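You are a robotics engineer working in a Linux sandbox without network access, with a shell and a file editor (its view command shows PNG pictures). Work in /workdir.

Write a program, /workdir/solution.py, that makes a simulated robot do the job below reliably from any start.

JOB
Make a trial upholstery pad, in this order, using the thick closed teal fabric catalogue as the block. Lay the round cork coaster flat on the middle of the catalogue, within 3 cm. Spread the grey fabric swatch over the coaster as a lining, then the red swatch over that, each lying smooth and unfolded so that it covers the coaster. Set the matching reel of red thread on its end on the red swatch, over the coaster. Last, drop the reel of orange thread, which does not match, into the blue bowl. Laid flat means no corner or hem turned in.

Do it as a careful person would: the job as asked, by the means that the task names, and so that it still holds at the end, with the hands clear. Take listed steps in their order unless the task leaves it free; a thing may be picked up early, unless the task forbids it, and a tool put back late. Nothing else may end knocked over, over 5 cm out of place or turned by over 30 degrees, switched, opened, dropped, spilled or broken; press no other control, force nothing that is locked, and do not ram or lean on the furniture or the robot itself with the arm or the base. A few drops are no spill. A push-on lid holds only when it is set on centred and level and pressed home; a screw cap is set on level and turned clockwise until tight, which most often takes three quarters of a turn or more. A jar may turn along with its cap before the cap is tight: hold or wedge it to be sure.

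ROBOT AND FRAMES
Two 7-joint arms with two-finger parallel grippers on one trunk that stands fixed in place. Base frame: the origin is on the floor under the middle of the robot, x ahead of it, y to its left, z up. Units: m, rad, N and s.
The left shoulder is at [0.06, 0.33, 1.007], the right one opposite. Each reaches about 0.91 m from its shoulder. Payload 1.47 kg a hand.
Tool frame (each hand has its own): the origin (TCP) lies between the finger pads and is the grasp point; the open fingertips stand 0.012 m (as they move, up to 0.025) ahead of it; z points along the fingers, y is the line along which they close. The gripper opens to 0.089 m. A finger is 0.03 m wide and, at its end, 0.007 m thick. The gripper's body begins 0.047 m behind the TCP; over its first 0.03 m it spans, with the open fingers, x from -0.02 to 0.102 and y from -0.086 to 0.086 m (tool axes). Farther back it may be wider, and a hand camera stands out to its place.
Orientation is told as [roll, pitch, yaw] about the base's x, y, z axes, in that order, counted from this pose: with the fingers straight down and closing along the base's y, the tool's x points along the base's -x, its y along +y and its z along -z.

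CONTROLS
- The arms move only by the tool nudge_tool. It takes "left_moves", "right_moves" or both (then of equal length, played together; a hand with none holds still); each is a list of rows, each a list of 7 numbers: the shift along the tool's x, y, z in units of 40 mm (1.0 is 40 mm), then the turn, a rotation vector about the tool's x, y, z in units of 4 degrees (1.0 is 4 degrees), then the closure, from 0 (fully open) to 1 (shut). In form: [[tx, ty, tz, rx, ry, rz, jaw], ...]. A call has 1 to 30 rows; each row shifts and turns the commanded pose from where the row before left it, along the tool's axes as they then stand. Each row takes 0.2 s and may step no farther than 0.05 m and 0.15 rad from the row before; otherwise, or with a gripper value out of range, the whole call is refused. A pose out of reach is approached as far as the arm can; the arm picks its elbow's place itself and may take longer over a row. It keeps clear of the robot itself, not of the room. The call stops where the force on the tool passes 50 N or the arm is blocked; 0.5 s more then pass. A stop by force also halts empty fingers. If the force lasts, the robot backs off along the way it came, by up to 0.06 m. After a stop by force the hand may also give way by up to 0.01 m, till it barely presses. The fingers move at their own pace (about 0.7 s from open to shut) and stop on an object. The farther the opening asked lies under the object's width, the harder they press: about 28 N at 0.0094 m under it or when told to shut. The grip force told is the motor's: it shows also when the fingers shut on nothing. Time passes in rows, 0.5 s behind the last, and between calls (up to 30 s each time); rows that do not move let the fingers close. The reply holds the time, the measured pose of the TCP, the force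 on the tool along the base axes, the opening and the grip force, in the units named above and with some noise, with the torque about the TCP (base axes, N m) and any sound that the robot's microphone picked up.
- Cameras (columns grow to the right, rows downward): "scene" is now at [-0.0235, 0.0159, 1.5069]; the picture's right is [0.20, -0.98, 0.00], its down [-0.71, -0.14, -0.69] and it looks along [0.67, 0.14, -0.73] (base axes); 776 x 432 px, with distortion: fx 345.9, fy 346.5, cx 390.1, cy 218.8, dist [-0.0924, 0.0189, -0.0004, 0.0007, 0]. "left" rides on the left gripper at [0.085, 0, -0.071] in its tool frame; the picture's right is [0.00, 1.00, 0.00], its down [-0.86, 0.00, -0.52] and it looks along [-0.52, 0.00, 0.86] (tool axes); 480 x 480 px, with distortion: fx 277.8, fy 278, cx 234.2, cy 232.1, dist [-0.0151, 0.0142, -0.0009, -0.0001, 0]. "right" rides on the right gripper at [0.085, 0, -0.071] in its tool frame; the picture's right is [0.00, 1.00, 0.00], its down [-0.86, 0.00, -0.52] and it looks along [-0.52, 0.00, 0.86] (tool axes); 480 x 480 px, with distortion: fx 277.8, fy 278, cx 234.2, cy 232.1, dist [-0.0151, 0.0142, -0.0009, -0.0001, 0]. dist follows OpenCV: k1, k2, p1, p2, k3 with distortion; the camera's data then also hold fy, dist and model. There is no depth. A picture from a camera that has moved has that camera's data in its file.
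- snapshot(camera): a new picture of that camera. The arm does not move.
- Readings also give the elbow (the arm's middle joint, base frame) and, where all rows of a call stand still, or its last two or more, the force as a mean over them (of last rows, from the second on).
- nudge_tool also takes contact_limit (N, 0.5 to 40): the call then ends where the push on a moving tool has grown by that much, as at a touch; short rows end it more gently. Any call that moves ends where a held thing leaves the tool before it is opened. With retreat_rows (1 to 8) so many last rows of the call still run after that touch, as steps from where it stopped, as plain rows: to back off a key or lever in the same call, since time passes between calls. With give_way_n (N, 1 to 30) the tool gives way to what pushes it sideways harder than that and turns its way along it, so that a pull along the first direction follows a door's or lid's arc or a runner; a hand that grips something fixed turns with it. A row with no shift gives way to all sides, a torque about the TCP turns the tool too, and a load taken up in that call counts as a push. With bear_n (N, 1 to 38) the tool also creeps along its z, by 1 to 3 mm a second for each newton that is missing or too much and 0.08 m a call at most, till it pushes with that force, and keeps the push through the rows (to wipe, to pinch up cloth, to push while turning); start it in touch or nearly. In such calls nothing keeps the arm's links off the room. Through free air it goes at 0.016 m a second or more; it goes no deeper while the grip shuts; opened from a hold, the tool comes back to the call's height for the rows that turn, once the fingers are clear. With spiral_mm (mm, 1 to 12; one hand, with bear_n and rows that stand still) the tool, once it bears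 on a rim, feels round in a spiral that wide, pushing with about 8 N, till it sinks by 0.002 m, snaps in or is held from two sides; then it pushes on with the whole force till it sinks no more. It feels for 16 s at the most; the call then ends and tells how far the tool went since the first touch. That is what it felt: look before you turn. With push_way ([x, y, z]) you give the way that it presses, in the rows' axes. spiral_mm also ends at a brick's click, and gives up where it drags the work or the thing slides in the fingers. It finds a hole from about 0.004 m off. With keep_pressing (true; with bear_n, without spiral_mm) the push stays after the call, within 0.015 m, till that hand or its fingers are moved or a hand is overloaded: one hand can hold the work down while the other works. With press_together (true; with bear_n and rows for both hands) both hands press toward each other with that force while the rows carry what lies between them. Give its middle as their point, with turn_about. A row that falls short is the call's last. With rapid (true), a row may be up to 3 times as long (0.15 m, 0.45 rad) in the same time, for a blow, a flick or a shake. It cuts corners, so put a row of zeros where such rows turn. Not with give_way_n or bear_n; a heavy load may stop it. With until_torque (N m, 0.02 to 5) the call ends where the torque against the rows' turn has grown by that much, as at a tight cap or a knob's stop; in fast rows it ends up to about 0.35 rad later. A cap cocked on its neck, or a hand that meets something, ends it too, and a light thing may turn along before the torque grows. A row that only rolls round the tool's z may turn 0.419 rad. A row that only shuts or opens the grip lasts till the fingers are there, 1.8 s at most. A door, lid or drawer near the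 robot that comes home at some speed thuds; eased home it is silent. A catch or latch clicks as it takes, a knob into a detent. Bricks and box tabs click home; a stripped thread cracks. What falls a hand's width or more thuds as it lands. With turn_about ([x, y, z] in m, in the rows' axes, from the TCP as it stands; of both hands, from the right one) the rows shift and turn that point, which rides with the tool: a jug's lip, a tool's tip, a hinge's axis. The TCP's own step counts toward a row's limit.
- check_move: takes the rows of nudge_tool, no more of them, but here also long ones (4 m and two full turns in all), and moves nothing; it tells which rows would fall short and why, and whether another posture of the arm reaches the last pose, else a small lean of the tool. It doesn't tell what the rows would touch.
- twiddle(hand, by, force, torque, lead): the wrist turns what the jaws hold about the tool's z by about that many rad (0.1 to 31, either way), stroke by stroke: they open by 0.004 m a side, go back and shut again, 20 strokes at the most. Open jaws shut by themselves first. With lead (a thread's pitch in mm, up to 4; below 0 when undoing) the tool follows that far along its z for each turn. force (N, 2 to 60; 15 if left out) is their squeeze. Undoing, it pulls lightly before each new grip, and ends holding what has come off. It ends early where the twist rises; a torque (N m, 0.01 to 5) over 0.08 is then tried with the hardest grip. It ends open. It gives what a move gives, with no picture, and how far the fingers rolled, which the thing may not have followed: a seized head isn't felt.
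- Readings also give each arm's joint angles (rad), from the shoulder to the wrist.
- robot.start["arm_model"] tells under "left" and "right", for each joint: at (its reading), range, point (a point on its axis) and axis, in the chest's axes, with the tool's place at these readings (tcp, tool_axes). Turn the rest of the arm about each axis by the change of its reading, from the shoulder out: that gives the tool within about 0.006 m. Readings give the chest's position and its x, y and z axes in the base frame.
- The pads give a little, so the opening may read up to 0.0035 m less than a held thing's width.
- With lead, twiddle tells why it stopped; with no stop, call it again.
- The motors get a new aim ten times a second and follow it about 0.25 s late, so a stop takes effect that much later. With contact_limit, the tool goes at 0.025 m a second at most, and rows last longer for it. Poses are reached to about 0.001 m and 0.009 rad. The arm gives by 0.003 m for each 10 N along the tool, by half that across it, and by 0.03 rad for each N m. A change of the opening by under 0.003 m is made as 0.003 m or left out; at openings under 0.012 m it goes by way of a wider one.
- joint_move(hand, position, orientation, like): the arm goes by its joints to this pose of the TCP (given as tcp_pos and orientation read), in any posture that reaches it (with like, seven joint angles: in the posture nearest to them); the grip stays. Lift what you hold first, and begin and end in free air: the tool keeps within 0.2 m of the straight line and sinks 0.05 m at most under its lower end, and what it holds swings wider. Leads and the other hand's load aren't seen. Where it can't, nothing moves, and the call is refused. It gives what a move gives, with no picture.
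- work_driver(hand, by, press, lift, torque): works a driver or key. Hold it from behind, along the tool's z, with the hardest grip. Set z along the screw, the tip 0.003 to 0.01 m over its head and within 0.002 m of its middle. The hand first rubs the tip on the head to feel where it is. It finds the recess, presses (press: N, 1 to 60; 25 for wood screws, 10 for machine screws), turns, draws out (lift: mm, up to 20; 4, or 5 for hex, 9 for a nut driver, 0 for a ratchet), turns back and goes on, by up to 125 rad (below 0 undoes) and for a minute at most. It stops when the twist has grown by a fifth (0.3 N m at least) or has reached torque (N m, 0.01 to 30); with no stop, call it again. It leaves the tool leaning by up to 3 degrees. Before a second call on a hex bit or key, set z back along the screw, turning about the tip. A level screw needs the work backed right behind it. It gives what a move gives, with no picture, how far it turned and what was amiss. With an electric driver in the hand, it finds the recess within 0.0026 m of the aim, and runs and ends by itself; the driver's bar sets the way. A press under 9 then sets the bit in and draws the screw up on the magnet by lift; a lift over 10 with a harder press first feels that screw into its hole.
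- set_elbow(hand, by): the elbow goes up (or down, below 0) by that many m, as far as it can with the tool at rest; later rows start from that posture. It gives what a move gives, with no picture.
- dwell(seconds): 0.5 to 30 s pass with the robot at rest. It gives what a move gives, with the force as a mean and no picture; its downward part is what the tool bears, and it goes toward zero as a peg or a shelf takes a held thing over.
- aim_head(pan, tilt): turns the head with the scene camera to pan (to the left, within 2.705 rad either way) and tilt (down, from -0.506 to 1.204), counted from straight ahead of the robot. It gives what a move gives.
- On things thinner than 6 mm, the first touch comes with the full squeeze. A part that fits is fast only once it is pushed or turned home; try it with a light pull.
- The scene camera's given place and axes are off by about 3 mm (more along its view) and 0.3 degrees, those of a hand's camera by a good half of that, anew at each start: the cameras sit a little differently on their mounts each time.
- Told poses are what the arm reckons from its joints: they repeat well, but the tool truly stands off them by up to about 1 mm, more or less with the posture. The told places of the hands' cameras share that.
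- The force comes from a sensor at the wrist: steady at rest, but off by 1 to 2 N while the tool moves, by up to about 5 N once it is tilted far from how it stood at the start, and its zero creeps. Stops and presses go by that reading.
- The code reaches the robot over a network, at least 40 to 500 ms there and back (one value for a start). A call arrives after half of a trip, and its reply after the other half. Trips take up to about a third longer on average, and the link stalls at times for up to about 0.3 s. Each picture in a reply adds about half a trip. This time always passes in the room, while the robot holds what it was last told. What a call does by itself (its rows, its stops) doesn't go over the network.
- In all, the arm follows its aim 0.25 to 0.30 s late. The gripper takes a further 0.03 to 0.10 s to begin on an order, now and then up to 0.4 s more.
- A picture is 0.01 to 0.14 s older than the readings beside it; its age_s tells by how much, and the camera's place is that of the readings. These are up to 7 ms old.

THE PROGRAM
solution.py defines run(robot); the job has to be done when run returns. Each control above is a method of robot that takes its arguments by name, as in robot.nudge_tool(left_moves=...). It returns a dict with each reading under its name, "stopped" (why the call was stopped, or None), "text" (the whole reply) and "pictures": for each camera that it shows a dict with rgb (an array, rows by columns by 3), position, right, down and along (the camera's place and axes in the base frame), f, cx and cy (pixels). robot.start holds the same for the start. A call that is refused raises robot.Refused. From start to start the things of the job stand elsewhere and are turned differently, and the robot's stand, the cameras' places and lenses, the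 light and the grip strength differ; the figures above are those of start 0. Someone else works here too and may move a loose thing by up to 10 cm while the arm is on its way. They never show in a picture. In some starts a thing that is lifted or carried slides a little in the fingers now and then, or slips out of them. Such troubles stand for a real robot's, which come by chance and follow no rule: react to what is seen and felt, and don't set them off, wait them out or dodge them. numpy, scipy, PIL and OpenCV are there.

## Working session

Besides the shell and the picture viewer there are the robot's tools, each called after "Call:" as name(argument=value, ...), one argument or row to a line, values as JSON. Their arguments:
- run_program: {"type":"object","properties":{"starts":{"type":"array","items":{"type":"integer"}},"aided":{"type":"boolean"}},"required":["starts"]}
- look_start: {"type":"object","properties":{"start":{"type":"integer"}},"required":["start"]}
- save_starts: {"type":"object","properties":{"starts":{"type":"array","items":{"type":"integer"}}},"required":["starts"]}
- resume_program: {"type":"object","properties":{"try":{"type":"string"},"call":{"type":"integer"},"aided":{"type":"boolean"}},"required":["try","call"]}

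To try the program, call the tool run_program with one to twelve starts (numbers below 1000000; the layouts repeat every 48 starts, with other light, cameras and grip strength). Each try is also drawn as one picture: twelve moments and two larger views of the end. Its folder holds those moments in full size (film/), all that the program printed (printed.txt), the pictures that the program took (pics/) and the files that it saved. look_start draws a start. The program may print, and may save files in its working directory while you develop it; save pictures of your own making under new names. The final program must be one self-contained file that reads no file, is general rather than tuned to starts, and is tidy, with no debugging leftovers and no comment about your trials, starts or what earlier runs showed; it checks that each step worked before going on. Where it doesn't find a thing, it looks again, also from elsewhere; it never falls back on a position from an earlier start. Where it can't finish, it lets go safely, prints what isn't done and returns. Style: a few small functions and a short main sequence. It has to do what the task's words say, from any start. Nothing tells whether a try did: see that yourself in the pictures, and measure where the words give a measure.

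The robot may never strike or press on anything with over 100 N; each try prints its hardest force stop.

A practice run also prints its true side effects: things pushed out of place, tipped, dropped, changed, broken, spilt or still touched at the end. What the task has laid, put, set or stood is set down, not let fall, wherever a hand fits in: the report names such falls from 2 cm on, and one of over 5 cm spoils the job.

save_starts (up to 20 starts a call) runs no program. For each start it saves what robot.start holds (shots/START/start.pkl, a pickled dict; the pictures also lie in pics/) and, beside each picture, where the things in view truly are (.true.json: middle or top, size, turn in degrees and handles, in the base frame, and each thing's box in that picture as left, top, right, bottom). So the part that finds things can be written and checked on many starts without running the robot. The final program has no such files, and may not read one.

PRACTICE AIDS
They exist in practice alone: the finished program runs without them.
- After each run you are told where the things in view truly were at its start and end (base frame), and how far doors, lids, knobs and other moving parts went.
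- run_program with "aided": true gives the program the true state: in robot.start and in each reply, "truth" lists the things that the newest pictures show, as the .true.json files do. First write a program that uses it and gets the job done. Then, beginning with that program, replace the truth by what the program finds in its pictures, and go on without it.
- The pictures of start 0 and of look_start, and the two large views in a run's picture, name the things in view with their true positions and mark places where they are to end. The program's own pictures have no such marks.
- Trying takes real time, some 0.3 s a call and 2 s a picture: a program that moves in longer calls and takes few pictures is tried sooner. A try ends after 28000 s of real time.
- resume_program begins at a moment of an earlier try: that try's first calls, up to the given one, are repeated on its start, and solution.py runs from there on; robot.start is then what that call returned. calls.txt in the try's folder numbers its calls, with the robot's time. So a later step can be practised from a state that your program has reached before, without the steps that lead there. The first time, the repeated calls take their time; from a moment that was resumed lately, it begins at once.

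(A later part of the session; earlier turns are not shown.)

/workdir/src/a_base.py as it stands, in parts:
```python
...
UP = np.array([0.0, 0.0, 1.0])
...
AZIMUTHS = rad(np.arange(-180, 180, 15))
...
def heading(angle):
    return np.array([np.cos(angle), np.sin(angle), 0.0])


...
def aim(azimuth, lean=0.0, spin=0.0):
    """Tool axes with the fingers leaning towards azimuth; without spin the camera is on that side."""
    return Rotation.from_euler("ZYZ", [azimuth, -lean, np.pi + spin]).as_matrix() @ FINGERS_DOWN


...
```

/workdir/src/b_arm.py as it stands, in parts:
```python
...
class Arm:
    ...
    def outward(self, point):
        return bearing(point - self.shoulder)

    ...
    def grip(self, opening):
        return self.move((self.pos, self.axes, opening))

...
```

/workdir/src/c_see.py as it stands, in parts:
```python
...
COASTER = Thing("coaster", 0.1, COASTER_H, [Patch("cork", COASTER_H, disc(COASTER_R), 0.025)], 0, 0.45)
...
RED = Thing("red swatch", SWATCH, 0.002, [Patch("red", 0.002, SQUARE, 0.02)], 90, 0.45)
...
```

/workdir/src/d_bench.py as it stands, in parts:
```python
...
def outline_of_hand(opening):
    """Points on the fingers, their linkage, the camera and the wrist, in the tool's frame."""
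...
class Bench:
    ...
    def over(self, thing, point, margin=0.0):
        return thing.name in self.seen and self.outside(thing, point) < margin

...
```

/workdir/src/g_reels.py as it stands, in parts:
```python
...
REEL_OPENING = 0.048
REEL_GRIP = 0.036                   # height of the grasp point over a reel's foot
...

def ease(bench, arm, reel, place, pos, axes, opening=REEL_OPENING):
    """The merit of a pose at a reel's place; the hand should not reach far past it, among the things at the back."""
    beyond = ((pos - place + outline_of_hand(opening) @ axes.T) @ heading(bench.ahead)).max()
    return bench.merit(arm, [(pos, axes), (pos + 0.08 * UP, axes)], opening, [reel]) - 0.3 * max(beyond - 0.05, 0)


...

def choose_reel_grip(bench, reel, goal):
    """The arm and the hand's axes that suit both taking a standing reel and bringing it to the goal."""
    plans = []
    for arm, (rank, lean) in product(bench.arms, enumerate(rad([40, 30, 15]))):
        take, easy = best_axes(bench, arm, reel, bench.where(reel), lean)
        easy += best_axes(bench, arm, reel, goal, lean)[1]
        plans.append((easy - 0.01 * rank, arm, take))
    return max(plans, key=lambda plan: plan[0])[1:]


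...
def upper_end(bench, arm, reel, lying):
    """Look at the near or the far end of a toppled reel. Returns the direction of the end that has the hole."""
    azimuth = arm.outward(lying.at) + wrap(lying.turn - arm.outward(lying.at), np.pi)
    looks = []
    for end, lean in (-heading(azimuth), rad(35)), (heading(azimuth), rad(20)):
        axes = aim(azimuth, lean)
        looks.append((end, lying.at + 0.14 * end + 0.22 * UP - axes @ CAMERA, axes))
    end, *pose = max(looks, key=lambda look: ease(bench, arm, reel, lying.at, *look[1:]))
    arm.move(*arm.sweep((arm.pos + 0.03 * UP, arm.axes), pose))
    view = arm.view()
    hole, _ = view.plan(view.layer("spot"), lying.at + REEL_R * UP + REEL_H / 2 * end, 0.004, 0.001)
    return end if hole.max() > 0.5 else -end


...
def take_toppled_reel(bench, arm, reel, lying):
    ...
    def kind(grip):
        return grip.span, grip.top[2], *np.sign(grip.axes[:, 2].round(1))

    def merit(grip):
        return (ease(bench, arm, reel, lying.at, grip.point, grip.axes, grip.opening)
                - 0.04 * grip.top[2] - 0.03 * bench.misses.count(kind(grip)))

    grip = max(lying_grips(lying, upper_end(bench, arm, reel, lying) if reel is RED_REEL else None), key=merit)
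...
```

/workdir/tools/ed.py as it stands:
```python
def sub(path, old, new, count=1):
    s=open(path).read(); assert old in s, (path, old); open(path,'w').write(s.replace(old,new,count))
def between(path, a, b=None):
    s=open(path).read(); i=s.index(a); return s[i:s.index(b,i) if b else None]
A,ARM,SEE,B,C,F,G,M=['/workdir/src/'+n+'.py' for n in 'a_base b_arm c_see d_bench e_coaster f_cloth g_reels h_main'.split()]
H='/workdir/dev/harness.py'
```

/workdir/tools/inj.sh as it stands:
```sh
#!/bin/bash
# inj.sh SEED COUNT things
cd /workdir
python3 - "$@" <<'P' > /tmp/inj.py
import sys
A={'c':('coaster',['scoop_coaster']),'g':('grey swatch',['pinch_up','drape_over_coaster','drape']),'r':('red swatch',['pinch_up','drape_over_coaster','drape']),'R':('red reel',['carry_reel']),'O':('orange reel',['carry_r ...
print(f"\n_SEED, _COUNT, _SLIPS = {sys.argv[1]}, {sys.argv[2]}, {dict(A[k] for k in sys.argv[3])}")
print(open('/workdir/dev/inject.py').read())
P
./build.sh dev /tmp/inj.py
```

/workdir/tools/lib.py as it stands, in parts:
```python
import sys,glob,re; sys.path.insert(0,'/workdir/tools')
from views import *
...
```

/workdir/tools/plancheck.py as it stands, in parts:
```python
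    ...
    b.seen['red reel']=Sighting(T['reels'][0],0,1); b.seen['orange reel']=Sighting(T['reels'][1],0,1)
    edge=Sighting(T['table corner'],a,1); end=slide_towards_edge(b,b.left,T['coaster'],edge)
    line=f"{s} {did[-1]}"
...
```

Call:
run_program(
  starts=[16,24,25,26,27],
  aided=true,
)

```text
start 16: the program ran to its end; ended at 784 s after 397 calls; force stops 0; side effects: none; picture: runs/027_start16/film.png
truly, at the start (base frame, m): coaster middle [0.583, 0.29, 0.753], turned -127.0 degrees; fabric catalogue middle [0.519, -0.074, 0.764], turned -75.0 degrees; fabric swatch middle [0.796, 0.039, 0.751], its own corners [[0.729, 0.103, 0.751], [0.733, -0.026, 0.751], [0.862, -0.024, 0.751], [0.858, 0.105, 0.751]], 100% lying open; coaster top [0.583, 0.29, 0.756], turned -127.0 degrees; fabric swatch middle [0.796, -0.121, 0.751], its own corners [[0.734, -0.053, 0.752], [0.728, -0.182, 0.751], [0.857, -0.189, 0.751], [0.863, -0.06, 0.751]], 100% lying open; thread spool middle [0.599, -0.262, 0.771], turned -164.0 degrees; thread spool middle [0.482, -0.29, 0.771], turned -104.0 degrees; slop bowl middle [0.56, -0.465, 0.793], turned -39.0 degrees; fabric catalogue cover middle [0.522, -0.074, 0.776], turned to -0.0 degrees (shut 0.0, open 178.0)
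truly, at the end (base frame, m): fabric catalogue middle [0.519, -0.075, 0.764], turned -75.0 degrees; fabric swatch middle [0.53, -0.076, 0.783], its own corners [[0.574, 0.003, 0.779], [0.45, -0.033, 0.779], [0.487, -0.156, 0.779], [0.61, -0.115, 0.779]], 100% lying open; coaster top [0.522, -0.079, 0.784], turned -103.0 degrees; fabric swatch middle [0.524, -0.068, 0.786], its own corners [[0.452, -0.014, 0.779], [0.471, -0.141, 0.783], [0.598, -0.121, 0.781], [0.573, 0.006, 0.78]], 100% lying open; thread spool middle [0.522, -0.078, 0.8], turned -41.0 degrees; thread spool middle [0.482, -0.29, 0.771], turned -104.0 degrees; slop bowl middle [0.56, -0.465, 0.793], turned -39.0 degrees
truly, parts that move: fabric catalogue cover turns from 0 (shut) to 178 (open) degrees: -0 at the start, -0 to -0 on the way, -0 at the end; sewing drawer slides from 0 (shut) to 320 (open) mm: 0 at the start, 0 to 0 on the way, 0 at the end; sticky lint roll turns from 0 (shut) to 360 (open) degrees: -0 at the start, -0 to -0 on the way, -0 at the end; dial turns from 0 (shut) to 355 (open) degrees: 0 at the start, 0 to 0 on the way, 0 at the end
Stopped: the red reel does not come to its place. Not done: stand the red reel on the pad; drop the orange reel into the bowl.

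start 24: the program ran to its end; ended at 407 s after 219 calls; force stops 0; side effects: none; picture: runs/027_start24/film.png
truly, at the start (base frame, m): coaster middle [0.498, 0.349, 0.753], turned -76.0 degrees; fabric catalogue middle [0.486, -0.081, 0.764], turned -93.0 degrees; fabric swatch middle [0.746, 0.039, 0.751], its own corners [[0.679, 0.103, 0.751], [0.683, -0.026, 0.751], [0.812, -0.024, 0.751], [0.808, 0.105, 0.751]], 100% lying open; coaster top [0.498, 0.349, 0.756], turned -76.0 degrees; fabric swatch middle [0.746, -0.121, 0.751], its own corners [[0.684, -0.053, 0.752], [0.678, -0.182, 0.751], [0.807, -0.189, 0.751], [0.813, -0.06, 0.751]], 100% lying open; thread spool middle [0.561, -0.369, 0.771], turned -107.0 degrees; thread spool middle [0.416, -0.383, 0.771], turned 13.0 degrees; slop bowl middle [0.463, -0.558, 0.793], turned 136.0 degrees; fabric catalogue cover middle [0.49, -0.081, 0.776], turned to -0.0 degrees (shut 0.0, open 178.0); spare sofa leg middle [0.75, -0.31, 0.879], turned -86.0 degrees
truly, at the end (base frame, m): fabric catalogue middle [0.486, -0.081, 0.764], turned -93.0 degrees; fabric swatch middle [0.489, -0.081, 0.783], its own corners [[0.412, -0.03, 0.779], [0.439, -0.156, 0.779], [0.563, -0.133, 0.779], [0.538, -0.006, 0.779]], 100% lying open; coaster top [0.489, -0.076, 0.784], turned -47.0 degrees; fabric swatch middle [0.49, -0.078, 0.785], its own corners [[0.427, -0.012, 0.78], [0.427, -0.141, 0.78], [0.55, -0.145, 0.779], [0.555, -0.017, 0.779]], 100% lying open; thread spool middle [0.487, -0.076, 0.808], turned 52.0 degrees; thread spool middle [0.458, -0.539, 0.777], turned -39.0 degrees; slop bowl middle [0.463, -0.558, 0.793], turned 136.0 degrees
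truly, parts that move: fabric catalogue cover turns from 0 (shut) to 178 (open) degrees: -0 at the start, -0 to -0 on the way, -0 at the end; sewing drawer slides from 0 (shut) to 320 (open) mm: 0 at the start, 0 to 0 on the way, 0 at the end; sticky lint roll turns from 0 (shut) to 360 (open) degrees: -0 at the start, -0 to -0 on the way, -0 at the end; dial turns from 0 (shut) to 355 (open) degrees: 0 at the start, 0 to 0 on the way, 0 at the end; linen drawer slides from 0 (shut) to 320 (open) mm: 0 at the start, 0 to 0 on the way, 0 at the end

start 25: the program ran to its end; ended at 469 s after 245 calls; force stops 0; side effects: none; picture: runs/027_start25/film.png
truly, at the start (base frame, m): coaster middle [0.504, 0.419, 0.753], turned -159.0 degrees; fabric catalogue middle [0.504, 0.053, 0.764], turned -176.0 degrees; fabric swatch middle [0.746, 0.139, 0.751], its own corners [[0.679, 0.203, 0.751], [0.683, 0.074, 0.751], [0.812, 0.076, 0.751], [0.808, 0.205, 0.751]], 100% lying open; coaster top [0.504, 0.419, 0.756], turned -159.0 degrees; fabric swatch middle [0.746, -0.021, 0.751], its own corners [[0.684, 0.047, 0.752], [0.678, -0.082, 0.751], [0.807, -0.089, 0.751], [0.813, 0.04, 0.751]], 100% lying open; thread spool middle [0.409, -0.237, 0.771], turned 72.0 degrees; thread spool middle [0.579, -0.118, 0.771], turned -35.0 degrees; slop bowl middle [0.452, -0.388, 0.793], turned -14.0 degrees; fabric catalogue cover middle [0.504, 0.05, 0.776], turned to -0.0 degrees (shut 0.0, open 178.0)
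truly, at the end (base frame, m): fabric catalogue middle [0.504, 0.053, 0.764], turned -176.0 degrees; fabric swatch middle [0.506, 0.052, 0.783], its own corners [[0.417, 0.068, 0.779], [0.491, -0.037, 0.779], [0.596, 0.038, 0.779], [0.517, 0.14, 0.779]], 100% lying open; coaster top [0.507, 0.052, 0.784], turned -136.0 degrees; fabric swatch middle [0.512, 0.05, 0.785], its own corners [[0.437, 0.102, 0.78], [0.462, -0.025, 0.779], [0.586, -0.003, 0.779], [0.563, 0.124, 0.779]], 100% lying open; thread spool middle [0.511, 0.054, 0.808], turned 144.0 degrees; thread spool middle [0.464, -0.404, 0.77], turned -121.0 degrees; slop bowl middle [0.452, -0.388, 0.793], turned -14.0 degrees
truly, parts that move: fabric catalogue cover turns from 0 (shut) to 178 (open) degrees: -0 at the start, -0 to -0 on the way, -0 at the end; sewing drawer slides from 0 (shut) to 320 (open) mm: 0 at the start, 0 to 0 on the way, 0 at the end; sticky lint roll turns from 0 (shut) to 360 (open) degrees: -0 at the start, -0 to -0 on the way, -0 at the end; dial turns from 0 (shut) to 355 (open) degrees: 0 at the start, 0 to 0 on the way, 0 at the end; linen drawer slides from 0 (shut) to 320 (open) mm: 0 at the start, 0 to 0 on the way, 0 at the end; iron heat dial turns from 0 (shut) to 270 (open) degrees: 0 at the start, 0 to 0 on the way, 0 at the end

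start 26: the program ran to its end; ended at 400 s after 212 calls; force stops 0; side effects: none; picture: runs/027_start26/film.png
truly, at the start (base frame, m): coaster middle [0.568, 0.347, 0.753], turned 118.0 degrees; fabric catalogue middle [0.538, 0.074, 0.764], turned 177.0 degrees; fabric swatch middle [0.796, 0.089, 0.751], its own corners [[0.729, 0.153, 0.751], [0.733, 0.024, 0.751], [0.862, 0.026, 0.751], [0.858, 0.155, 0.751]], 100% lying open; coaster top [0.568, 0.347, 0.756], turned 118.0 degrees; fabric swatch middle [0.796, -0.071, 0.751], its own corners [[0.734, -0.003, 0.752], [0.728, -0.132, 0.751], [0.857, -0.139, 0.751], [0.863, -0.01, 0.751]], 100% lying open; thread spool middle [0.641, -0.126, 0.771], turned 144.0 degrees; thread spool middle [0.584, -0.209, 0.771], turned -145.0 degrees; slop bowl middle [0.584, -0.496, 0.793], turned -134.0 degrees; fabric catalogue cover middle [0.538, 0.071, 0.776], turned to -0.0 degrees (shut 0.0, open 178.0)
truly, at the end (base frame, m): fabric catalogue middle [0.538, 0.074, 0.764], turned 177.0 degrees; fabric swatch middle [0.54, 0.073, 0.783], its own corners [[0.479, 0.141, 0.779], [0.473, 0.011, 0.779], [0.602, 0.006, 0.779], [0.603, 0.135, 0.779]], 100% lying open; coaster top [0.541, 0.074, 0.784], turned 139.0 degrees; fabric swatch middle [0.539, 0.074, 0.785], its own corners [[0.479, 0.143, 0.781], [0.472, 0.014, 0.781], [0.598, 0.005, 0.781], [0.606, 0.134, 0.78]], 100% lying open; thread spool middle [0.544, 0.071, 0.808], turned -128.0 degrees; thread spool middle [0.597, -0.468, 0.77], turned 125.0 degrees; slop bowl middle [0.59, -0.489, 0.793], turned -135.0 degrees
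truly, parts that move: fabric catalogue cover turns from 0 (shut) to 178 (open) degrees: -0 at the start, -0 to -0 on the way, -0 at the end; sewing drawer slides from 0 (shut) to 320 (open) mm: 0 at the start, 0 to 0 on the way, 0 at the end; sticky lint roll turns from 0 (shut) to 360 (open) degrees: -0 at the start, -0 to -0 on the way, -0 at the end; dial turns from 0 (shut) to 355 (open) degrees: 0 at the start, 0 to 0 on the way, 0 at the end; linen drawer slides from 0 (shut) to 320 (open) mm: 0 at the start, 0 to 0 on the way, 0 at the end

start 27: the program ran to its end; ended at 566 s after 272 calls; force stops 0; side effects: none; picture: runs/027_start27/film.png
truly, at the start (base frame, m): coaster middle [0.631, 0.316, 0.753], turned -122.0 degrees; fabric catalogue middle [0.546, 0.03, 0.764], turned 31.0 degrees; fabric swatch middle [0.796, 0.089, 0.751], its own corners [[0.729, 0.153, 0.751], [0.733, 0.024, 0.751], [0.862, 0.026, 0.751], [0.858, 0.155, 0.751]], 100% lying open; coaster top [0.631, 0.316, 0.756], turned -122.0 degrees; fabric swatch middle [0.796, -0.071, 0.751], its own corners [[0.734, -0.002, 0.752], [0.728, -0.132, 0.751], [0.857, -0.139, 0.751], [0.863, -0.009, 0.751]], 100% lying open; thread spool middle [0.475, -0.248, 0.771], turned -154.0 degrees; thread spool middle [0.62, -0.33, 0.771], turned -24.0 degrees; slop bowl middle [0.567, -0.474, 0.793], turned 125.0 degrees; fabric catalogue cover middle [0.544, 0.033, 0.776], turned to -0.0 degrees (shut 0.0, open 178.0)
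truly, at the end (base frame, m): fabric catalogue middle [0.546, 0.03, 0.764], turned 31.0 degrees; fabric swatch middle [0.558, 0.02, 0.783], its own corners [[0.582, 0.108, 0.779], [0.471, 0.042, 0.779], [0.536, -0.068, 0.779], [0.645, 0.001, 0.779]], 100% lying open; coaster top [0.55, 0.027, 0.784], turned -100.0 degrees; fabric swatch middle [0.554, 0.026, 0.785], its own corners [[0.463, 0.038, 0.78], [0.543, -0.063, 0.781], [0.643, 0.011, 0.78], [0.567, 0.115, 0.779]], 100% lying open; thread spool middle [0.554, 0.019, 0.808], turned 26.0 degrees; thread spool middle [0.564, -0.47, 0.77], turned 122.0 degrees; slop bowl middle [0.567, -0.474, 0.793], turned 125.0 degrees
truly, parts that move: fabric catalogue cover turns from 0 (shut) to 178 (open) degrees: -0 at the start, -0 to -0 on the way, -0 at the end; sewing drawer slides from 0 (shut) to 320 (open) mm: 0 at the start, 0 to 0 on the way, 0 at the end; sticky lint roll turns from 0 (shut) to 360 (open) degrees: -0 at the start, -0 to -0 on the way, -0 at the end; dial turns from 0 (shut) to 355 (open) degrees: 0 at the start, 0 to 0 on the way, 0 at the end; linen drawer slides from 0 (shut) to 320 (open) mm: 0 at the start, 0 to 0 on the way, 0 at the end
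```

```bash
cd /workdir && for s in 16 24 25 26 27; do echo == $s; sed -n '/persist red reel/,$p' runs/027_start$s/log.txt | grep "grip lean\|!!\|RAISED\|VERD\|persist" | grep -v "RAISED carry_reel Setback('the" | cut -c1-140 | head -16; done
```

```text
== 16
[ 94  187.6] >> persist red reel
[105  208.3] << grip lean 40 twist 0 w 0.0273 top [0. 0. 1.]
[107  213.7] !!!! injected slip ('red reel', 'carry_reel') 9
[124  244.5] << grip lean -30 twist -63 w 0.0275 top [ 0.594 -0.805  0.   ]
[126  248.7] !!!! injected slip ('red reel', 'carry_reel') 7
[142  278.4] << grip lean 25 twist 4 w 0.0273 top [0. 0. 1.]
[161  318.8] << grip lean 0 twist -10 w 0.0429 top [0. 0. 1.]
[178  352.1] << grip lean 50 twist 0 w 0.0432 top [0. 0. 1.]
[197  389.6] << grip lean 50 twist 0 w 0.0429 top [0. 0. 1.]
[216  429.1] << grip lean 50 twist 0 w 0.0432 top [0. 0. 1.]
[235  467.6] << grip lean 50 twist 0 w 0.0432 top [0. 0. 1.]
[254  505.4] << grip lean 50 twist 0 w 0.0432 top [0. 0. 1.]
[273  543.9] << grip lean 50 twist 0 w 0.0432 top [0. 0. 1.]
[292  581.8] << grip lean 50 twist 0 w 0.0432 top [0. 0. 1.]
[311  618.6] << grip lean 50 twist 0 w 0.0432 top [0. 0. 1.]
[330  654.3] << grip lean 50 twist 0 w 0.0432 top [0. 0. 1.]
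== 24
[104  194.1] >> persist red reel
[112  205.9] << RAISED grasp Setback('the reel was missed')
[112  205.9] << RAISED take_reel Setback('the reel was missed')
[131  238.7] << grip lean 40 twist 0 w 0.0274 top [0. 0. 1.]
[133  242.7] !!!! injected slip ('red reel', 'carry_reel') 6
[149  272.9] << grip lean 50 twist 7 w 0.0274 top [0. 0. 1.]
[151  278.2] !!!! injected slip ('red reel', 'carry_reel') 12
[168  311.1] << grip lean 25 twist -13 w 0.0277 top [0. 0. 1.]
[187  343.9] << grip lean 55 twist -85 w 0.0277 top [-0.614  0.789 -0.   ]
[201  375.5] >> persist orange reel
[209  389.1] << grip lean 40 twist 45 w 0.0274 top [0. 0. 1.]
[211  396.0] !!!! injected slip ('orange reel', 'carry_reel') 20
[219  406.4] VERDICT GOOD coaster 6 | margin 10 open 1.0 top 0.788 | margin 12 open 1.0 top 0.792 | reel 2 tilt 0 | bowl 20 | setbacks 5 sli
== 25
[132  257.5] >> persist red reel
[140  268.6] << grip lean 40 twist 14 w 0.0272 top [0. 0. 1.]
[142  273.0] !!!! injected slip ('red reel', 'carry_reel') 8
[155  295.4] << grip lean 50 twist 42 w 0.0428 top [0. 0. 1.]
[157  302.7] !!!! injected slip ('red reel', 'carry_reel') 25
[174  334.4] << grip lean 55 twist 19 w 0.0272 top [-0.504 -0.864 -0.   ]
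[183  352.8] >> persist orange reel
[194  372.8] << grip lean 40 twist -1 w 0.0272 top [0. 0. 1.]
[195  376.8]   nudge l [ 0.516 -0.25   0.89 ] w 0.036 F [0.3 1.1 0.3] q [ 1.1  0.7 -0.2  1.7  0.1  0.1  0.1] el 1.21  !! heard: thud
[196  378.3] !!!! injected slip ('orange reel', 'carry_reel') 14
[216  408.8] << grip lean 50 twist -56 w 0.0276 top [0. 0. 1.]
[218  413.0] !!!! injected slip ('orange reel', 'carry_reel') 7
[229  432.3] << grip lean 50 twist 76 w 0.0272 top [0. 0. 1.]
[245  468.6] VERDICT GOOD coaster 3 | margin 12 open 1.0 top 0.787 | margin 9 open 1.0 top 0.79 | reel 4 tilt 0 | bowl 20 | setbacks 4 slips
== 26
[ 98  182.6] >> persist red reel
[106  194.4] << RAISED grasp Setback('the reel was missed')
[106  194.4] << RAISED take_reel Setback('the reel was missed')
[125  226.6] << grip lean 40 twist -15 w 0.0274 top [0. 0. 1.]
[127  231.0] !!!! injected slip ('red reel', 'carry_reel') 8
[150  270.8] << grip lean 55 twist 42 w 0.0274 top [-0.372 -0.928 -0.   ]
[152  275.4] !!!! injected slip ('red reel', 'carry_reel') 9
[168  307.2] << grip lean -30 twist -70 w 0.0277 top [-0.372 -0.928  0.   ]
[180  336.9] >> persist orange reel
[188  351.3] << grip lean 40 twist -15 w 0.0274 top [0. 0. 1.]
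[189  355.7]   nudge r [ 0.583 -0.381  0.889] w 0.036 F [-1.  -0.1  2. ] q [-0.4  0.1  0.2  2.3 -1.7 -0.   1.6] el 1.29  !! heard: thud
[190  357.0] !!!! injected slip ('orange reel', 'carry_reel') 16
[201  376.2] << grip lean 0 twist 43 w 0.0428 top [0. 0. 1.]
[203  383.8] !!!! injected slip ('orange reel', 'carry_reel') 26
[212  400.0] VERDICT GOOD coaster 3 | margin 12 open 1.0 top 0.789 | margin 11 open 1.0 top 0.79 | reel 4 tilt 0 | bowl 22 | setbacks 6 slip
== 27
[102  206.6] >> persist red reel
[113  228.0] << grip lean 40 twist 0 w 0.0273 top [0. 0. 1.]
[115  234.4] !!!! injected slip ('red reel', 'carry_reel') 9
[129  258.3] << grip lean 50 twist 66 w 0.0273 top [0. 0. 1.]
[131  262.2] !!!! injected slip ('red reel', 'carry_reel') 5
[142  286.9]   nudge l [ 0.679 -0.029  0.892] w 0.0481 F [0.  0.4 0.4] q [ 0.6  1.2 -0.5  0.4  0.4  1.5  0.1] el 1.07  !! left hand out of r
[143  287.9]   nudge l [ 0.676 -0.029  0.887] w 0.0481 F [ 0.1 -0.3 -0.3] q [ 0.6  1.2 -0.4  0.4  0.4  1.6  0. ] el 1.06  !! left hand out o
[148  308.6] << grip lean -30 twist -98 w 0.0241 top [-0.684 -0.729 -0.   ]
[149  314.1]   nudge l [ 0.573 -0.004  0.834] w 0.0 F [-0.6  0.2  0.1] q [ 0.5  0.4  0.1  2.   0.6  0.4 -1.2] el 1.25  !! stopped in row 25 
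[149  314.1] << RAISED carry_reel Setback('stopped in row 25 (left hand): the held thing left the tool; the commanded pose is now the measur
[174  362.9] << grip lean 50 twist 0 w 0.0432 top [0. 0. 1.]
[193  405.9] << grip lean 55 twist -89 w 0.0273 top [-0.613  0.79  -0.   ]
[202  429.2] >> persist orange reel
[210  444.2] << grip lean 40 twist -30 w 0.0273 top [0. 0. 1.]
[211  446.8]   nudge r [ 0.61  -0.354  0.889] w 0.036 F [0.2 0.2 0.1] q [-0.4  0.2  0.4  2.3 -1.4  0.3  1.7] el 1.29  !! heard: thud
[212  448.4] !!!! injected slip ('orange reel', 'carry_reel') 6
```

```bash
cd /workdir && cat > /tmp/e.py <<'E'
import sys; sys.path.insert(0,'/workdir/tools')
from ed import *
sub(G,between(G,'def ease(','def choose_reel_grip'),'''def ease(bench, arm, reel, pos, axes, opening=REEL_OPENING):
    """The merit of a pose at a reel; the hand should keep away from the tall things in the swatches' row."""
    hand = pos + outline_of_hand(opening) @ axes.T
    beyond = ((hand - bench.first_seen[RED.name].at) @ heading(bench.ahead)).max() + 0.1
    return bench.merit(arm, [(pos, axes), (pos + 0.08 * UP, axes)], opening, [reel]) - 0.4 * max(beyond, 0)


def best_axes(bench, arm, reel, foot, lean, twists=AZIMUTHS):
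    """The easiest way to have the hand at a standing reel, and its merit."""
    options = [aim(arm.outward(foot) + twist, lean) for twist in twists]
    merits = [ease(bench, arm, reel, foot + REEL_GRIP * UP, axes) for axes in options]
    return options[np.argmax(merits)], max(merits)


''')
sub(G,'ease(bench, arm, reel, lying.at, *look[1:])','ease(bench, arm, reel, *look[1:])')
sub(G,'''        return (ease(bench, arm, reel, lying.at, grip.point, grip.axes, grip.opening)
                - 0.04 * grip.top[2] - 0.03 * bench.misses.count(kind(grip)))
''','''        detour = grip.top[2] * (0.12 if bench.over(COASTER, lying.at, -0.03) else 0.035)
        return ease(bench, arm, reel, grip.point, grip.axes, grip.opening) - detour - 0.04 * bench.misses.count(kind(grip))
''')
sub('/workdir/tools/plancheck.py',"    edge=Sighting","    b.first_seen=dict(b.seen)\n    edge=Sighting")
E
python3 tools/plancheck.py | cut -d'|' -f4- | sed 's/ [0-9.]*$//' > /tmp/before; python3 /tmp/e.py; python3 tools/plancheck.py | cut -d'|' -f4- | sed 's/ [0-9.]*$//' > /tmp/after; paste /tmp/before /tmp/after | awk -F'\t' '$1!=$2{print NR-1, $1, "  ==>  ", $2}' | head -40; tools/inj.sh 3 2 cgr
```

```text
0 l (-35, 40)-23 0.00 -0.00 |r (-3, 40)1 -0.00 -0.02   ==>   r (3, 40)39 -0.00 -0.00 |r (-3, 40)1 -0.00 -0.02
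1 r (13, 40)39 0.00 -0.00 |r (24, 40)0 -0.00 -0.02   ==>   r (-2, 40)39 -0.00 -0.00 |r (24, 40)0 -0.00 -0.02
2 r (8, 40)30 -0.00 -0.00 |r (19, 40)-1 -0.00 -0.02   ==>   l (-48, 40)-27 0.00 -0.00 |r (19, 40)-16 -0.00 -0.02
3 l (-59, 40)-30 0.00 -0.00 |r (12, 40)-13 0.00 -0.02   ==>   l (-59, 40)-30 0.00 -0.00 |r (-3, 40)-13 -0.00 -0.02
4 r (9, 40)47 0.00 -0.00 |r (-49, 40)-7 -0.00 -0.02   ==>   l (-51, 40)-23 0.00 -0.00 |r (-49, 40)-22 -0.00 -0.02
5 r (10, 40)26 0.00 -0.00 |r (-3, 40)-5 0.00 -0.02   ==>   r (10, 40)26 0.00 -0.00 |r (-3, 40)-20 0.00 -0.02
6 r (7, 40)49 0.00 -0.00 |r (23, 40)-1 0.00 -0.02   ==>   r (7, 40)49 0.00 -0.00 |r (23, 40)-16 0.00 -0.02
7 r (-34, 40)25 -0.00 -0.00 |r (4, 40)-2 -0.00 -0.02   ==>   r (-34, 40)25 -0.00 -0.00 |r (4, 40)-17 -0.00 -0.02
13 r (23, 40)46 0.00 -0.00 |r (30, 40)-7 0.00 -0.02   ==>   r (8, 40)46 -0.00 -0.00 |r (30, 40)-22 0.00 -0.02
14 l (-49, 40)-31 0.00 -0.00 |r (-21, 40)-24 -0.00 -0.02   ==>   r (28, 40)42 0.00 -0.00 |r (39, 40)-24 -0.00 -0.02
17 l (-41, 40)-6 0.00 -0.00 |r (40, 40)5 0.00 -0.02   ==>   l (-41, 40)-6 0.00 -0.00 |l (-37, 40)-48 0.00 -0.02
22 r (15, 40)47 0.00 -0.00 |r (30, 40)-5 0.00 -0.02   ==>   r (0, 40)47 -0.00 -0.00 |r (30, 40)-20 0.00 -0.02
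26 l (-38, 40)-28 0.00 -0.00 |r (13, 40)-3 0.00 -0.02   ==>   l (-38, 40)-28 0.00 -0.00 |r (13, 40)-18 0.00 -0.02
28 r (8, 40)43 -0.00 -0.00 |r (13, 40)8 -0.00 -0.02   ==>   l (-61, 40)-20 0.00 -0.00 |l (-52, 40)-46 0.00 -0.02
29 r (10, 40)27 0.00 -0.00 |r (18, 40)-33 -0.00 -0.02   ==>   r (10, 40)27 0.00 -0.00 |r (3, 40)-33 -0.00 -0.02
31 r (7, 40)36 0.00 -0.00 |r (-56, 40)-2 -0.01 -0.02   ==>   l (-55, 40)-29 0.00 -0.00 |r (34, 40)-17 -0.01 -0.02
32 l (-46, 40)-29 -0.00 -0.00 |r (12, 40)-5 0.00 -0.02   ==>   l (-46, 40)-29 -0.00 -0.00 |r (12, 40)-20 0.00 -0.02
33 l (-77, 40)-31 -0.00 -0.00 |r (3, 40)-25 -0.00 -0.02   ==>   l (-77, 40)-31 -0.00 -0.00 |r (18, 40)-25 0.00 -0.02
35 r (11, 40)28 0.00 -0.00 |r (-77, 40)-14 -0.01 -0.02   ==>   l (-52, 40)-34 0.00 -0.00 |r (-77, 40)-14 -0.01 -0.02
36 l (-35, 40)-24 0.00 -0.00 |r (7, 40)6 -0.00 -0.02   ==>   l (-35, 40)-24 0.00 -0.00 |l (-42, 40)-54 0.00 -0.02
38 r (7, 40)23 -0.00 -0.00 |r (5, 40)-24 -0.00 -0.02   ==>   l (-61, 40)-38 -0.00 -0.00 |r (5, 40)-24 -0.00 -0.02
39 l (-52, 40)-30 0.00 -0.00 |r (14, 40)-10 0.00 -0.02   ==>   l (-52, 40)-30 0.00 -0.00 |r (-1, 40)-10 -0.00 -0.02
40 r (0, 40)36 0.00 -0.00 |r (16, 40)-5 0.00 -0.02   ==>   r (0, 40)36 0.00 -0.00 |r (16, 40)-20 0.00 -0.02
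41 r (10, 40)30 -0.00 -0.00 |r (7, 40)-1 0.00 -0.02   ==>   r (10, 40)30 -0.00 -0.00 |r (7, 40)-16 0.00 -0.02
42 r (23, 40)6 0.00 -0.00 |r (3, 40)-1 0.00 -0.02   ==>   l (-47, 40)-35 0.00 -0.00 |r (3, 40)-16 0.00 -0.02
44 r (16, 40)37 0.00 -0.00 |r (7, 40)-5 0.00 -0.02   ==>   l (-40, 40)-24 0.00 -0.00 |r (7, 40)-20 0.00 -0.02
45 r (11, 40)30 0.00 -0.00 |r (47, 40)-37 -0.00 -0.02   ==>   r (11, 40)30 0.00 -0.00 |r (-43, 40)-37 -0.00 -0.02
46 l (-55, 40)-36 0.00 -0.00 |r (5, 40)-6 -0.00 -0.02   ==>   l (-55, 40)-36 0.00 -0.00 |r (5, 40)-21 -0.00 -0.02
```

Call:
run_program(
  starts=[29,30,32,34],
  aided=true,
)

```text
start 29: the program ran to its end; ended at 816 s after 387 calls; force stops 0; side effects: none; picture: runs/028_start29/film.png
truly, at the start (base frame, m): coaster middle [0.634, 0.163, 0.753], turned 176.0 degrees; fabric catalogue middle [0.554, -0.077, 0.764], turned -165.0 degrees; fabric swatch middle [0.796, 0.039, 0.751], its own corners [[0.729, 0.103, 0.751], [0.733, -0.026, 0.751], [0.862, -0.024, 0.751], [0.858, 0.105, 0.751]], 100% lying open; coaster top [0.634, 0.163, 0.756], turned 176.0 degrees; fabric swatch middle [0.796, -0.121, 0.751], its own corners [[0.734, -0.053, 0.752], [0.728, -0.182, 0.751], [0.857, -0.189, 0.751], [0.863, -0.06, 0.751]], 100% lying open; thread spool middle [0.564, -0.24, 0.771], turned 28.0 degrees; thread spool middle [0.65, -0.301, 0.771], turned 136.0 degrees; slop bowl middle [0.514, -0.62, 0.793], turned -13.0 degrees; fabric catalogue cover middle [0.555, -0.08, 0.776], turned to -0.0 degrees (shut 0.0, open 178.0)
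truly, at the end (base frame, m): fabric catalogue middle [0.554, -0.077, 0.764], turned -165.0 degrees; fabric swatch middle [0.559, -0.08, 0.783], its own corners [[0.595, 0.003, 0.779], [0.476, -0.047, 0.779], [0.523, -0.163, 0.779], [0.642, -0.112, 0.779]], 100% lying open; coaster top [0.554, -0.083, 0.778], turned -118.0 degrees; fabric swatch middle [0.559, -0.075, 0.787], its own corners [[0.486, -0.025, 0.779], [0.513, -0.15, 0.78], [0.636, -0.122, 0.78], [0.594, 0.0, 0.783]], 95% lying open; thread spool middle [0.559, -0.082, 0.808], turned 38.0 degrees; thread spool middle [0.514, -0.62, 0.777], turned 104.0 degrees; slop bowl middle [0.514, -0.62, 0.793], turned -13.0 degrees
truly, parts that move: fabric catalogue cover turns from 0 (shut) to 178 (open) degrees: -0 at the start, -0 to -0 on the way, -0 at the end; sewing drawer slides from 0 (shut) to 320 (open) mm: 0 at the start, 0 to 0 on the way, 0 at the end; sticky lint roll turns from 0 (shut) to 360 (open) degrees: -0 at the start, -0 to -0 on the way, -0 at the end; dial turns from 0 (shut) to 355 (open) degrees: 0 at the start, 0 to 0 on the way, 0 at the end; linen drawer slides from 0 (shut) to 320 (open) mm: 0 at the start, 0 to 0 on the way, 0 at the end; iron heat dial turns from 0 (shut) to 270 (open) degrees: 0 at the start, 0 to 0 on the way, 0 at the end

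start 30: the program ran to its end; ended at 635 s after 293 calls; force stops 0; side effects: none; picture: runs/028_start30/film.png
truly, at the start (base frame, m): coaster middle [0.462, 0.446, 0.753], turned -168.0 degrees; fabric catalogue middle [0.578, 0.021, 0.764], turned -91.0 degrees; fabric swatch middle [0.746, 0.139, 0.751], its own corners [[0.679, 0.203, 0.751], [0.683, 0.074, 0.751], [0.812, 0.076, 0.751], [0.808, 0.205, 0.751]], 100% lying open; coaster top [0.462, 0.446, 0.756], turned -168.0 degrees; fabric swatch middle [0.746, -0.021, 0.751], its own corners [[0.684, 0.047, 0.752], [0.678, -0.082, 0.751], [0.807, -0.089, 0.751], [0.813, 0.04, 0.751]], 100% lying open; thread spool middle [0.558, -0.228, 0.771], turned -67.0 degrees; thread spool middle [0.407, -0.056, 0.771], turned 120.0 degrees; slop bowl middle [0.569, -0.442, 0.793], turned 79.0 degrees; fabric catalogue cover middle [0.581, 0.021, 0.776], turned to -0.0 degrees (shut 0.0, open 178.0)
truly, at the end (base frame, m): fabric catalogue middle [0.578, 0.021, 0.764], turned -91.0 degrees; fabric swatch middle [0.586, 0.023, 0.783], its own corners [[0.66, 0.077, 0.779], [0.533, 0.095, 0.779], [0.514, -0.033, 0.779], [0.643, -0.046, 0.779]], 100% lying open; coaster top [0.58, 0.021, 0.778], turned -173.0 degrees; fabric swatch middle [0.582, 0.025, 0.787], its own corners [[0.508, 0.078, 0.779], [0.535, -0.045, 0.779], [0.651, -0.028, 0.779], [0.63, 0.097, 0.779]], 97% lying open; thread spool middle [0.58, 0.023, 0.808], turned -49.0 degrees; thread spool middle [0.57, -0.444, 0.777], turned 68.0 degrees; slop bowl middle [0.569, -0.442, 0.793], turned 79.0 degrees
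truly, parts that move: fabric catalogue cover turns from 0 (shut) to 178 (open) degrees: -0 at the start, -0 to -0 on the way, -0 at the end; sewing drawer slides from 0 (shut) to 320 (open) mm: 0 at the start, 0 to 0 on the way, 0 at the end; sticky lint roll turns from 0 (shut) to 360 (open) degrees: -0 at the start, -0 to -0 on the way, -0 at the end; dial turns from 0 (shut) to 355 (open) degrees: 0 at the start, 0 to 0 on the way, 0 at the end; linen drawer slides from 0 (shut) to 320 (open) mm: 0 at the start, 0 to 0 on the way, 0 at the end; iron heat dial turns from 0 (shut) to 270 (open) degrees: 0 at the start, 0 to 0 on the way, 0 at the end

start 32: the program ran to its end; ended at 565 s after 291 calls; force stops 0; side effects: none; picture: runs/028_start32/film.png
truly, at the start (base frame, m): coaster middle [0.612, 0.442, 0.753], turned -15.0 degrees; fabric catalogue middle [0.548, 0.061, 0.764], turned -78.0 degrees; fabric swatch middle [0.796, 0.089, 0.751], its own corners [[0.729, 0.153, 0.751], [0.733, 0.024, 0.751], [0.862, 0.026, 0.751], [0.858, 0.155, 0.751]], 100% lying open; coaster top [0.612, 0.442, 0.756], turned -15.0 degrees; fabric swatch middle [0.796, -0.071, 0.751], its own corners [[0.734, -0.003, 0.752], [0.728, -0.132, 0.751], [0.857, -0.139, 0.751], [0.863, -0.01, 0.751]], 100% lying open; thread spool middle [0.497, -0.121, 0.771], turned 20.0 degrees; thread spool middle [0.604, -0.219, 0.771], turned -20.0 degrees; slop bowl middle [0.593, -0.523, 0.793], turned 166.0 degrees; fabric catalogue cover middle [0.551, 0.061, 0.776], turned to -0.0 degrees (shut 0.0, open 178.0)
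truly, at the end (base frame, m): fabric catalogue middle [0.548, 0.061, 0.764], turned -78.0 degrees; fabric swatch middle [0.552, 0.056, 0.783], its own corners [[0.606, 0.13, 0.779], [0.479, 0.107, 0.779], [0.5, -0.019, 0.779], [0.625, 0.006, 0.779]], 100% lying open; coaster top [0.551, 0.061, 0.778], turned 95.0 degrees; fabric swatch middle [0.543, 0.062, 0.785], its own corners [[0.458, 0.097, 0.779], [0.51, -0.021, 0.781], [0.625, 0.025, 0.781], [0.577, 0.145, 0.779]], 100% lying open; thread spool middle [0.553, 0.061, 0.808], turned 37.0 degrees; thread spool middle [0.597, -0.524, 0.777], turned -44.0 degrees; slop bowl middle [0.593, -0.523, 0.793], turned 166.0 degrees
truly, parts that move: fabric catalogue cover turns from 0 (shut) to 178 (open) degrees: -0 at the start, -0 to -0 on the way, -0 at the end; sewing drawer slides from 0 (shut) to 320 (open) mm: 0 at the start, 0 to 0 on the way, 0 at the end; sticky lint roll turns from 0 (shut) to 360 (open) degrees: -0 at the start, -0 to -0 on the way, -0 at the end; dial turns from 0 (shut) to 355 (open) degrees: 0 at the start, 0 to 0 on the way, 0 at the end; linen drawer slides from 0 (shut) to 320 (open) mm: 0 at the start, 0 to 0 on the way, 0 at the end; iron heat dial turns from 0 (shut) to 270 (open) degrees: 0 at the start, 0 to 0 on the way, 0 at the end

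start 34: the program ran to its end; ended at 951 s after 506 calls; force stops 0; side effects: none; picture: runs/028_start34/film.png
truly, at the start (base frame, m): coaster middle [0.517, 0.38, 0.753], turned 85.0 degrees; fabric catalogue middle [0.587, -0.053, 0.764], turned -159.0 degrees; fabric swatch middle [0.796, 0.039, 0.751], its own corners [[0.729, 0.103, 0.751], [0.733, -0.026, 0.751], [0.862, -0.024, 0.751], [0.858, 0.105, 0.751]], 100% lying open; coaster top [0.517, 0.38, 0.756], turned 85.0 degrees; fabric swatch middle [0.796, -0.121, 0.751], its own corners [[0.734, -0.053, 0.752], [0.728, -0.182, 0.751], [0.857, -0.189, 0.751], [0.863, -0.06, 0.751]], 100% lying open; thread spool middle [0.689, -0.359, 0.771], turned -135.0 degrees; thread spool middle [0.561, -0.388, 0.771], turned 176.0 degrees; slop bowl middle [0.58, -0.581, 0.793], turned 174.0 degrees; fabric catalogue cover middle [0.589, -0.056, 0.776], turned to -0.0 degrees (shut 0.0, open 178.0)
truly, at the end (base frame, m): coaster middle [0.591, -0.054, 0.781], turned 8.0 degrees; fabric catalogue middle [0.588, -0.053, 0.764], turned -159.0 degrees; fabric swatch middle [0.591, -0.061, 0.783], its own corners [[0.502, -0.048, 0.779], [0.581, -0.15, 0.779], [0.682, -0.07, 0.779], [0.597, 0.028, 0.779]], 100% lying open; coaster top [0.591, -0.054, 0.778], turned 8.0 degrees; fabric swatch middle [0.598, -0.049, 0.789], its own corners [[0.516, -0.015, 0.779], [0.572, -0.131, 0.785], [0.648, -0.067, 0.783], [0.63, 0.025, 0.779]], 88% lying open; thread spool middle [0.689, -0.359, 0.771], turned -135.0 degrees; thread spool middle [0.561, -0.388, 0.771], turned 176.0 degrees; slop bowl middle [0.58, -0.581, 0.793], turned 174.0 degrees
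truly, parts that move: fabric catalogue cover turns from 0 (shut) to 178 (open) degrees: -0 at the start, -0 to -0 on the way, -0 at the end; sewing drawer slides from 0 (shut) to 320 (open) mm: 0 at the start, 0 to 0 on the way, 0 at the end; sticky lint roll turns from 0 (shut) to 360 (open) degrees: -0 at the start, -0 to -0 on the way, -0 at the end; dial turns from 0 (shut) to 355 (open) degrees: 0 at the start, 0 to 0 on the way, 0 at the end
Stopped: the red swatch does not come to its place. Not done: spread the red swatch; stand the red reel on the pad; drop the orange reel into the bowl.
```

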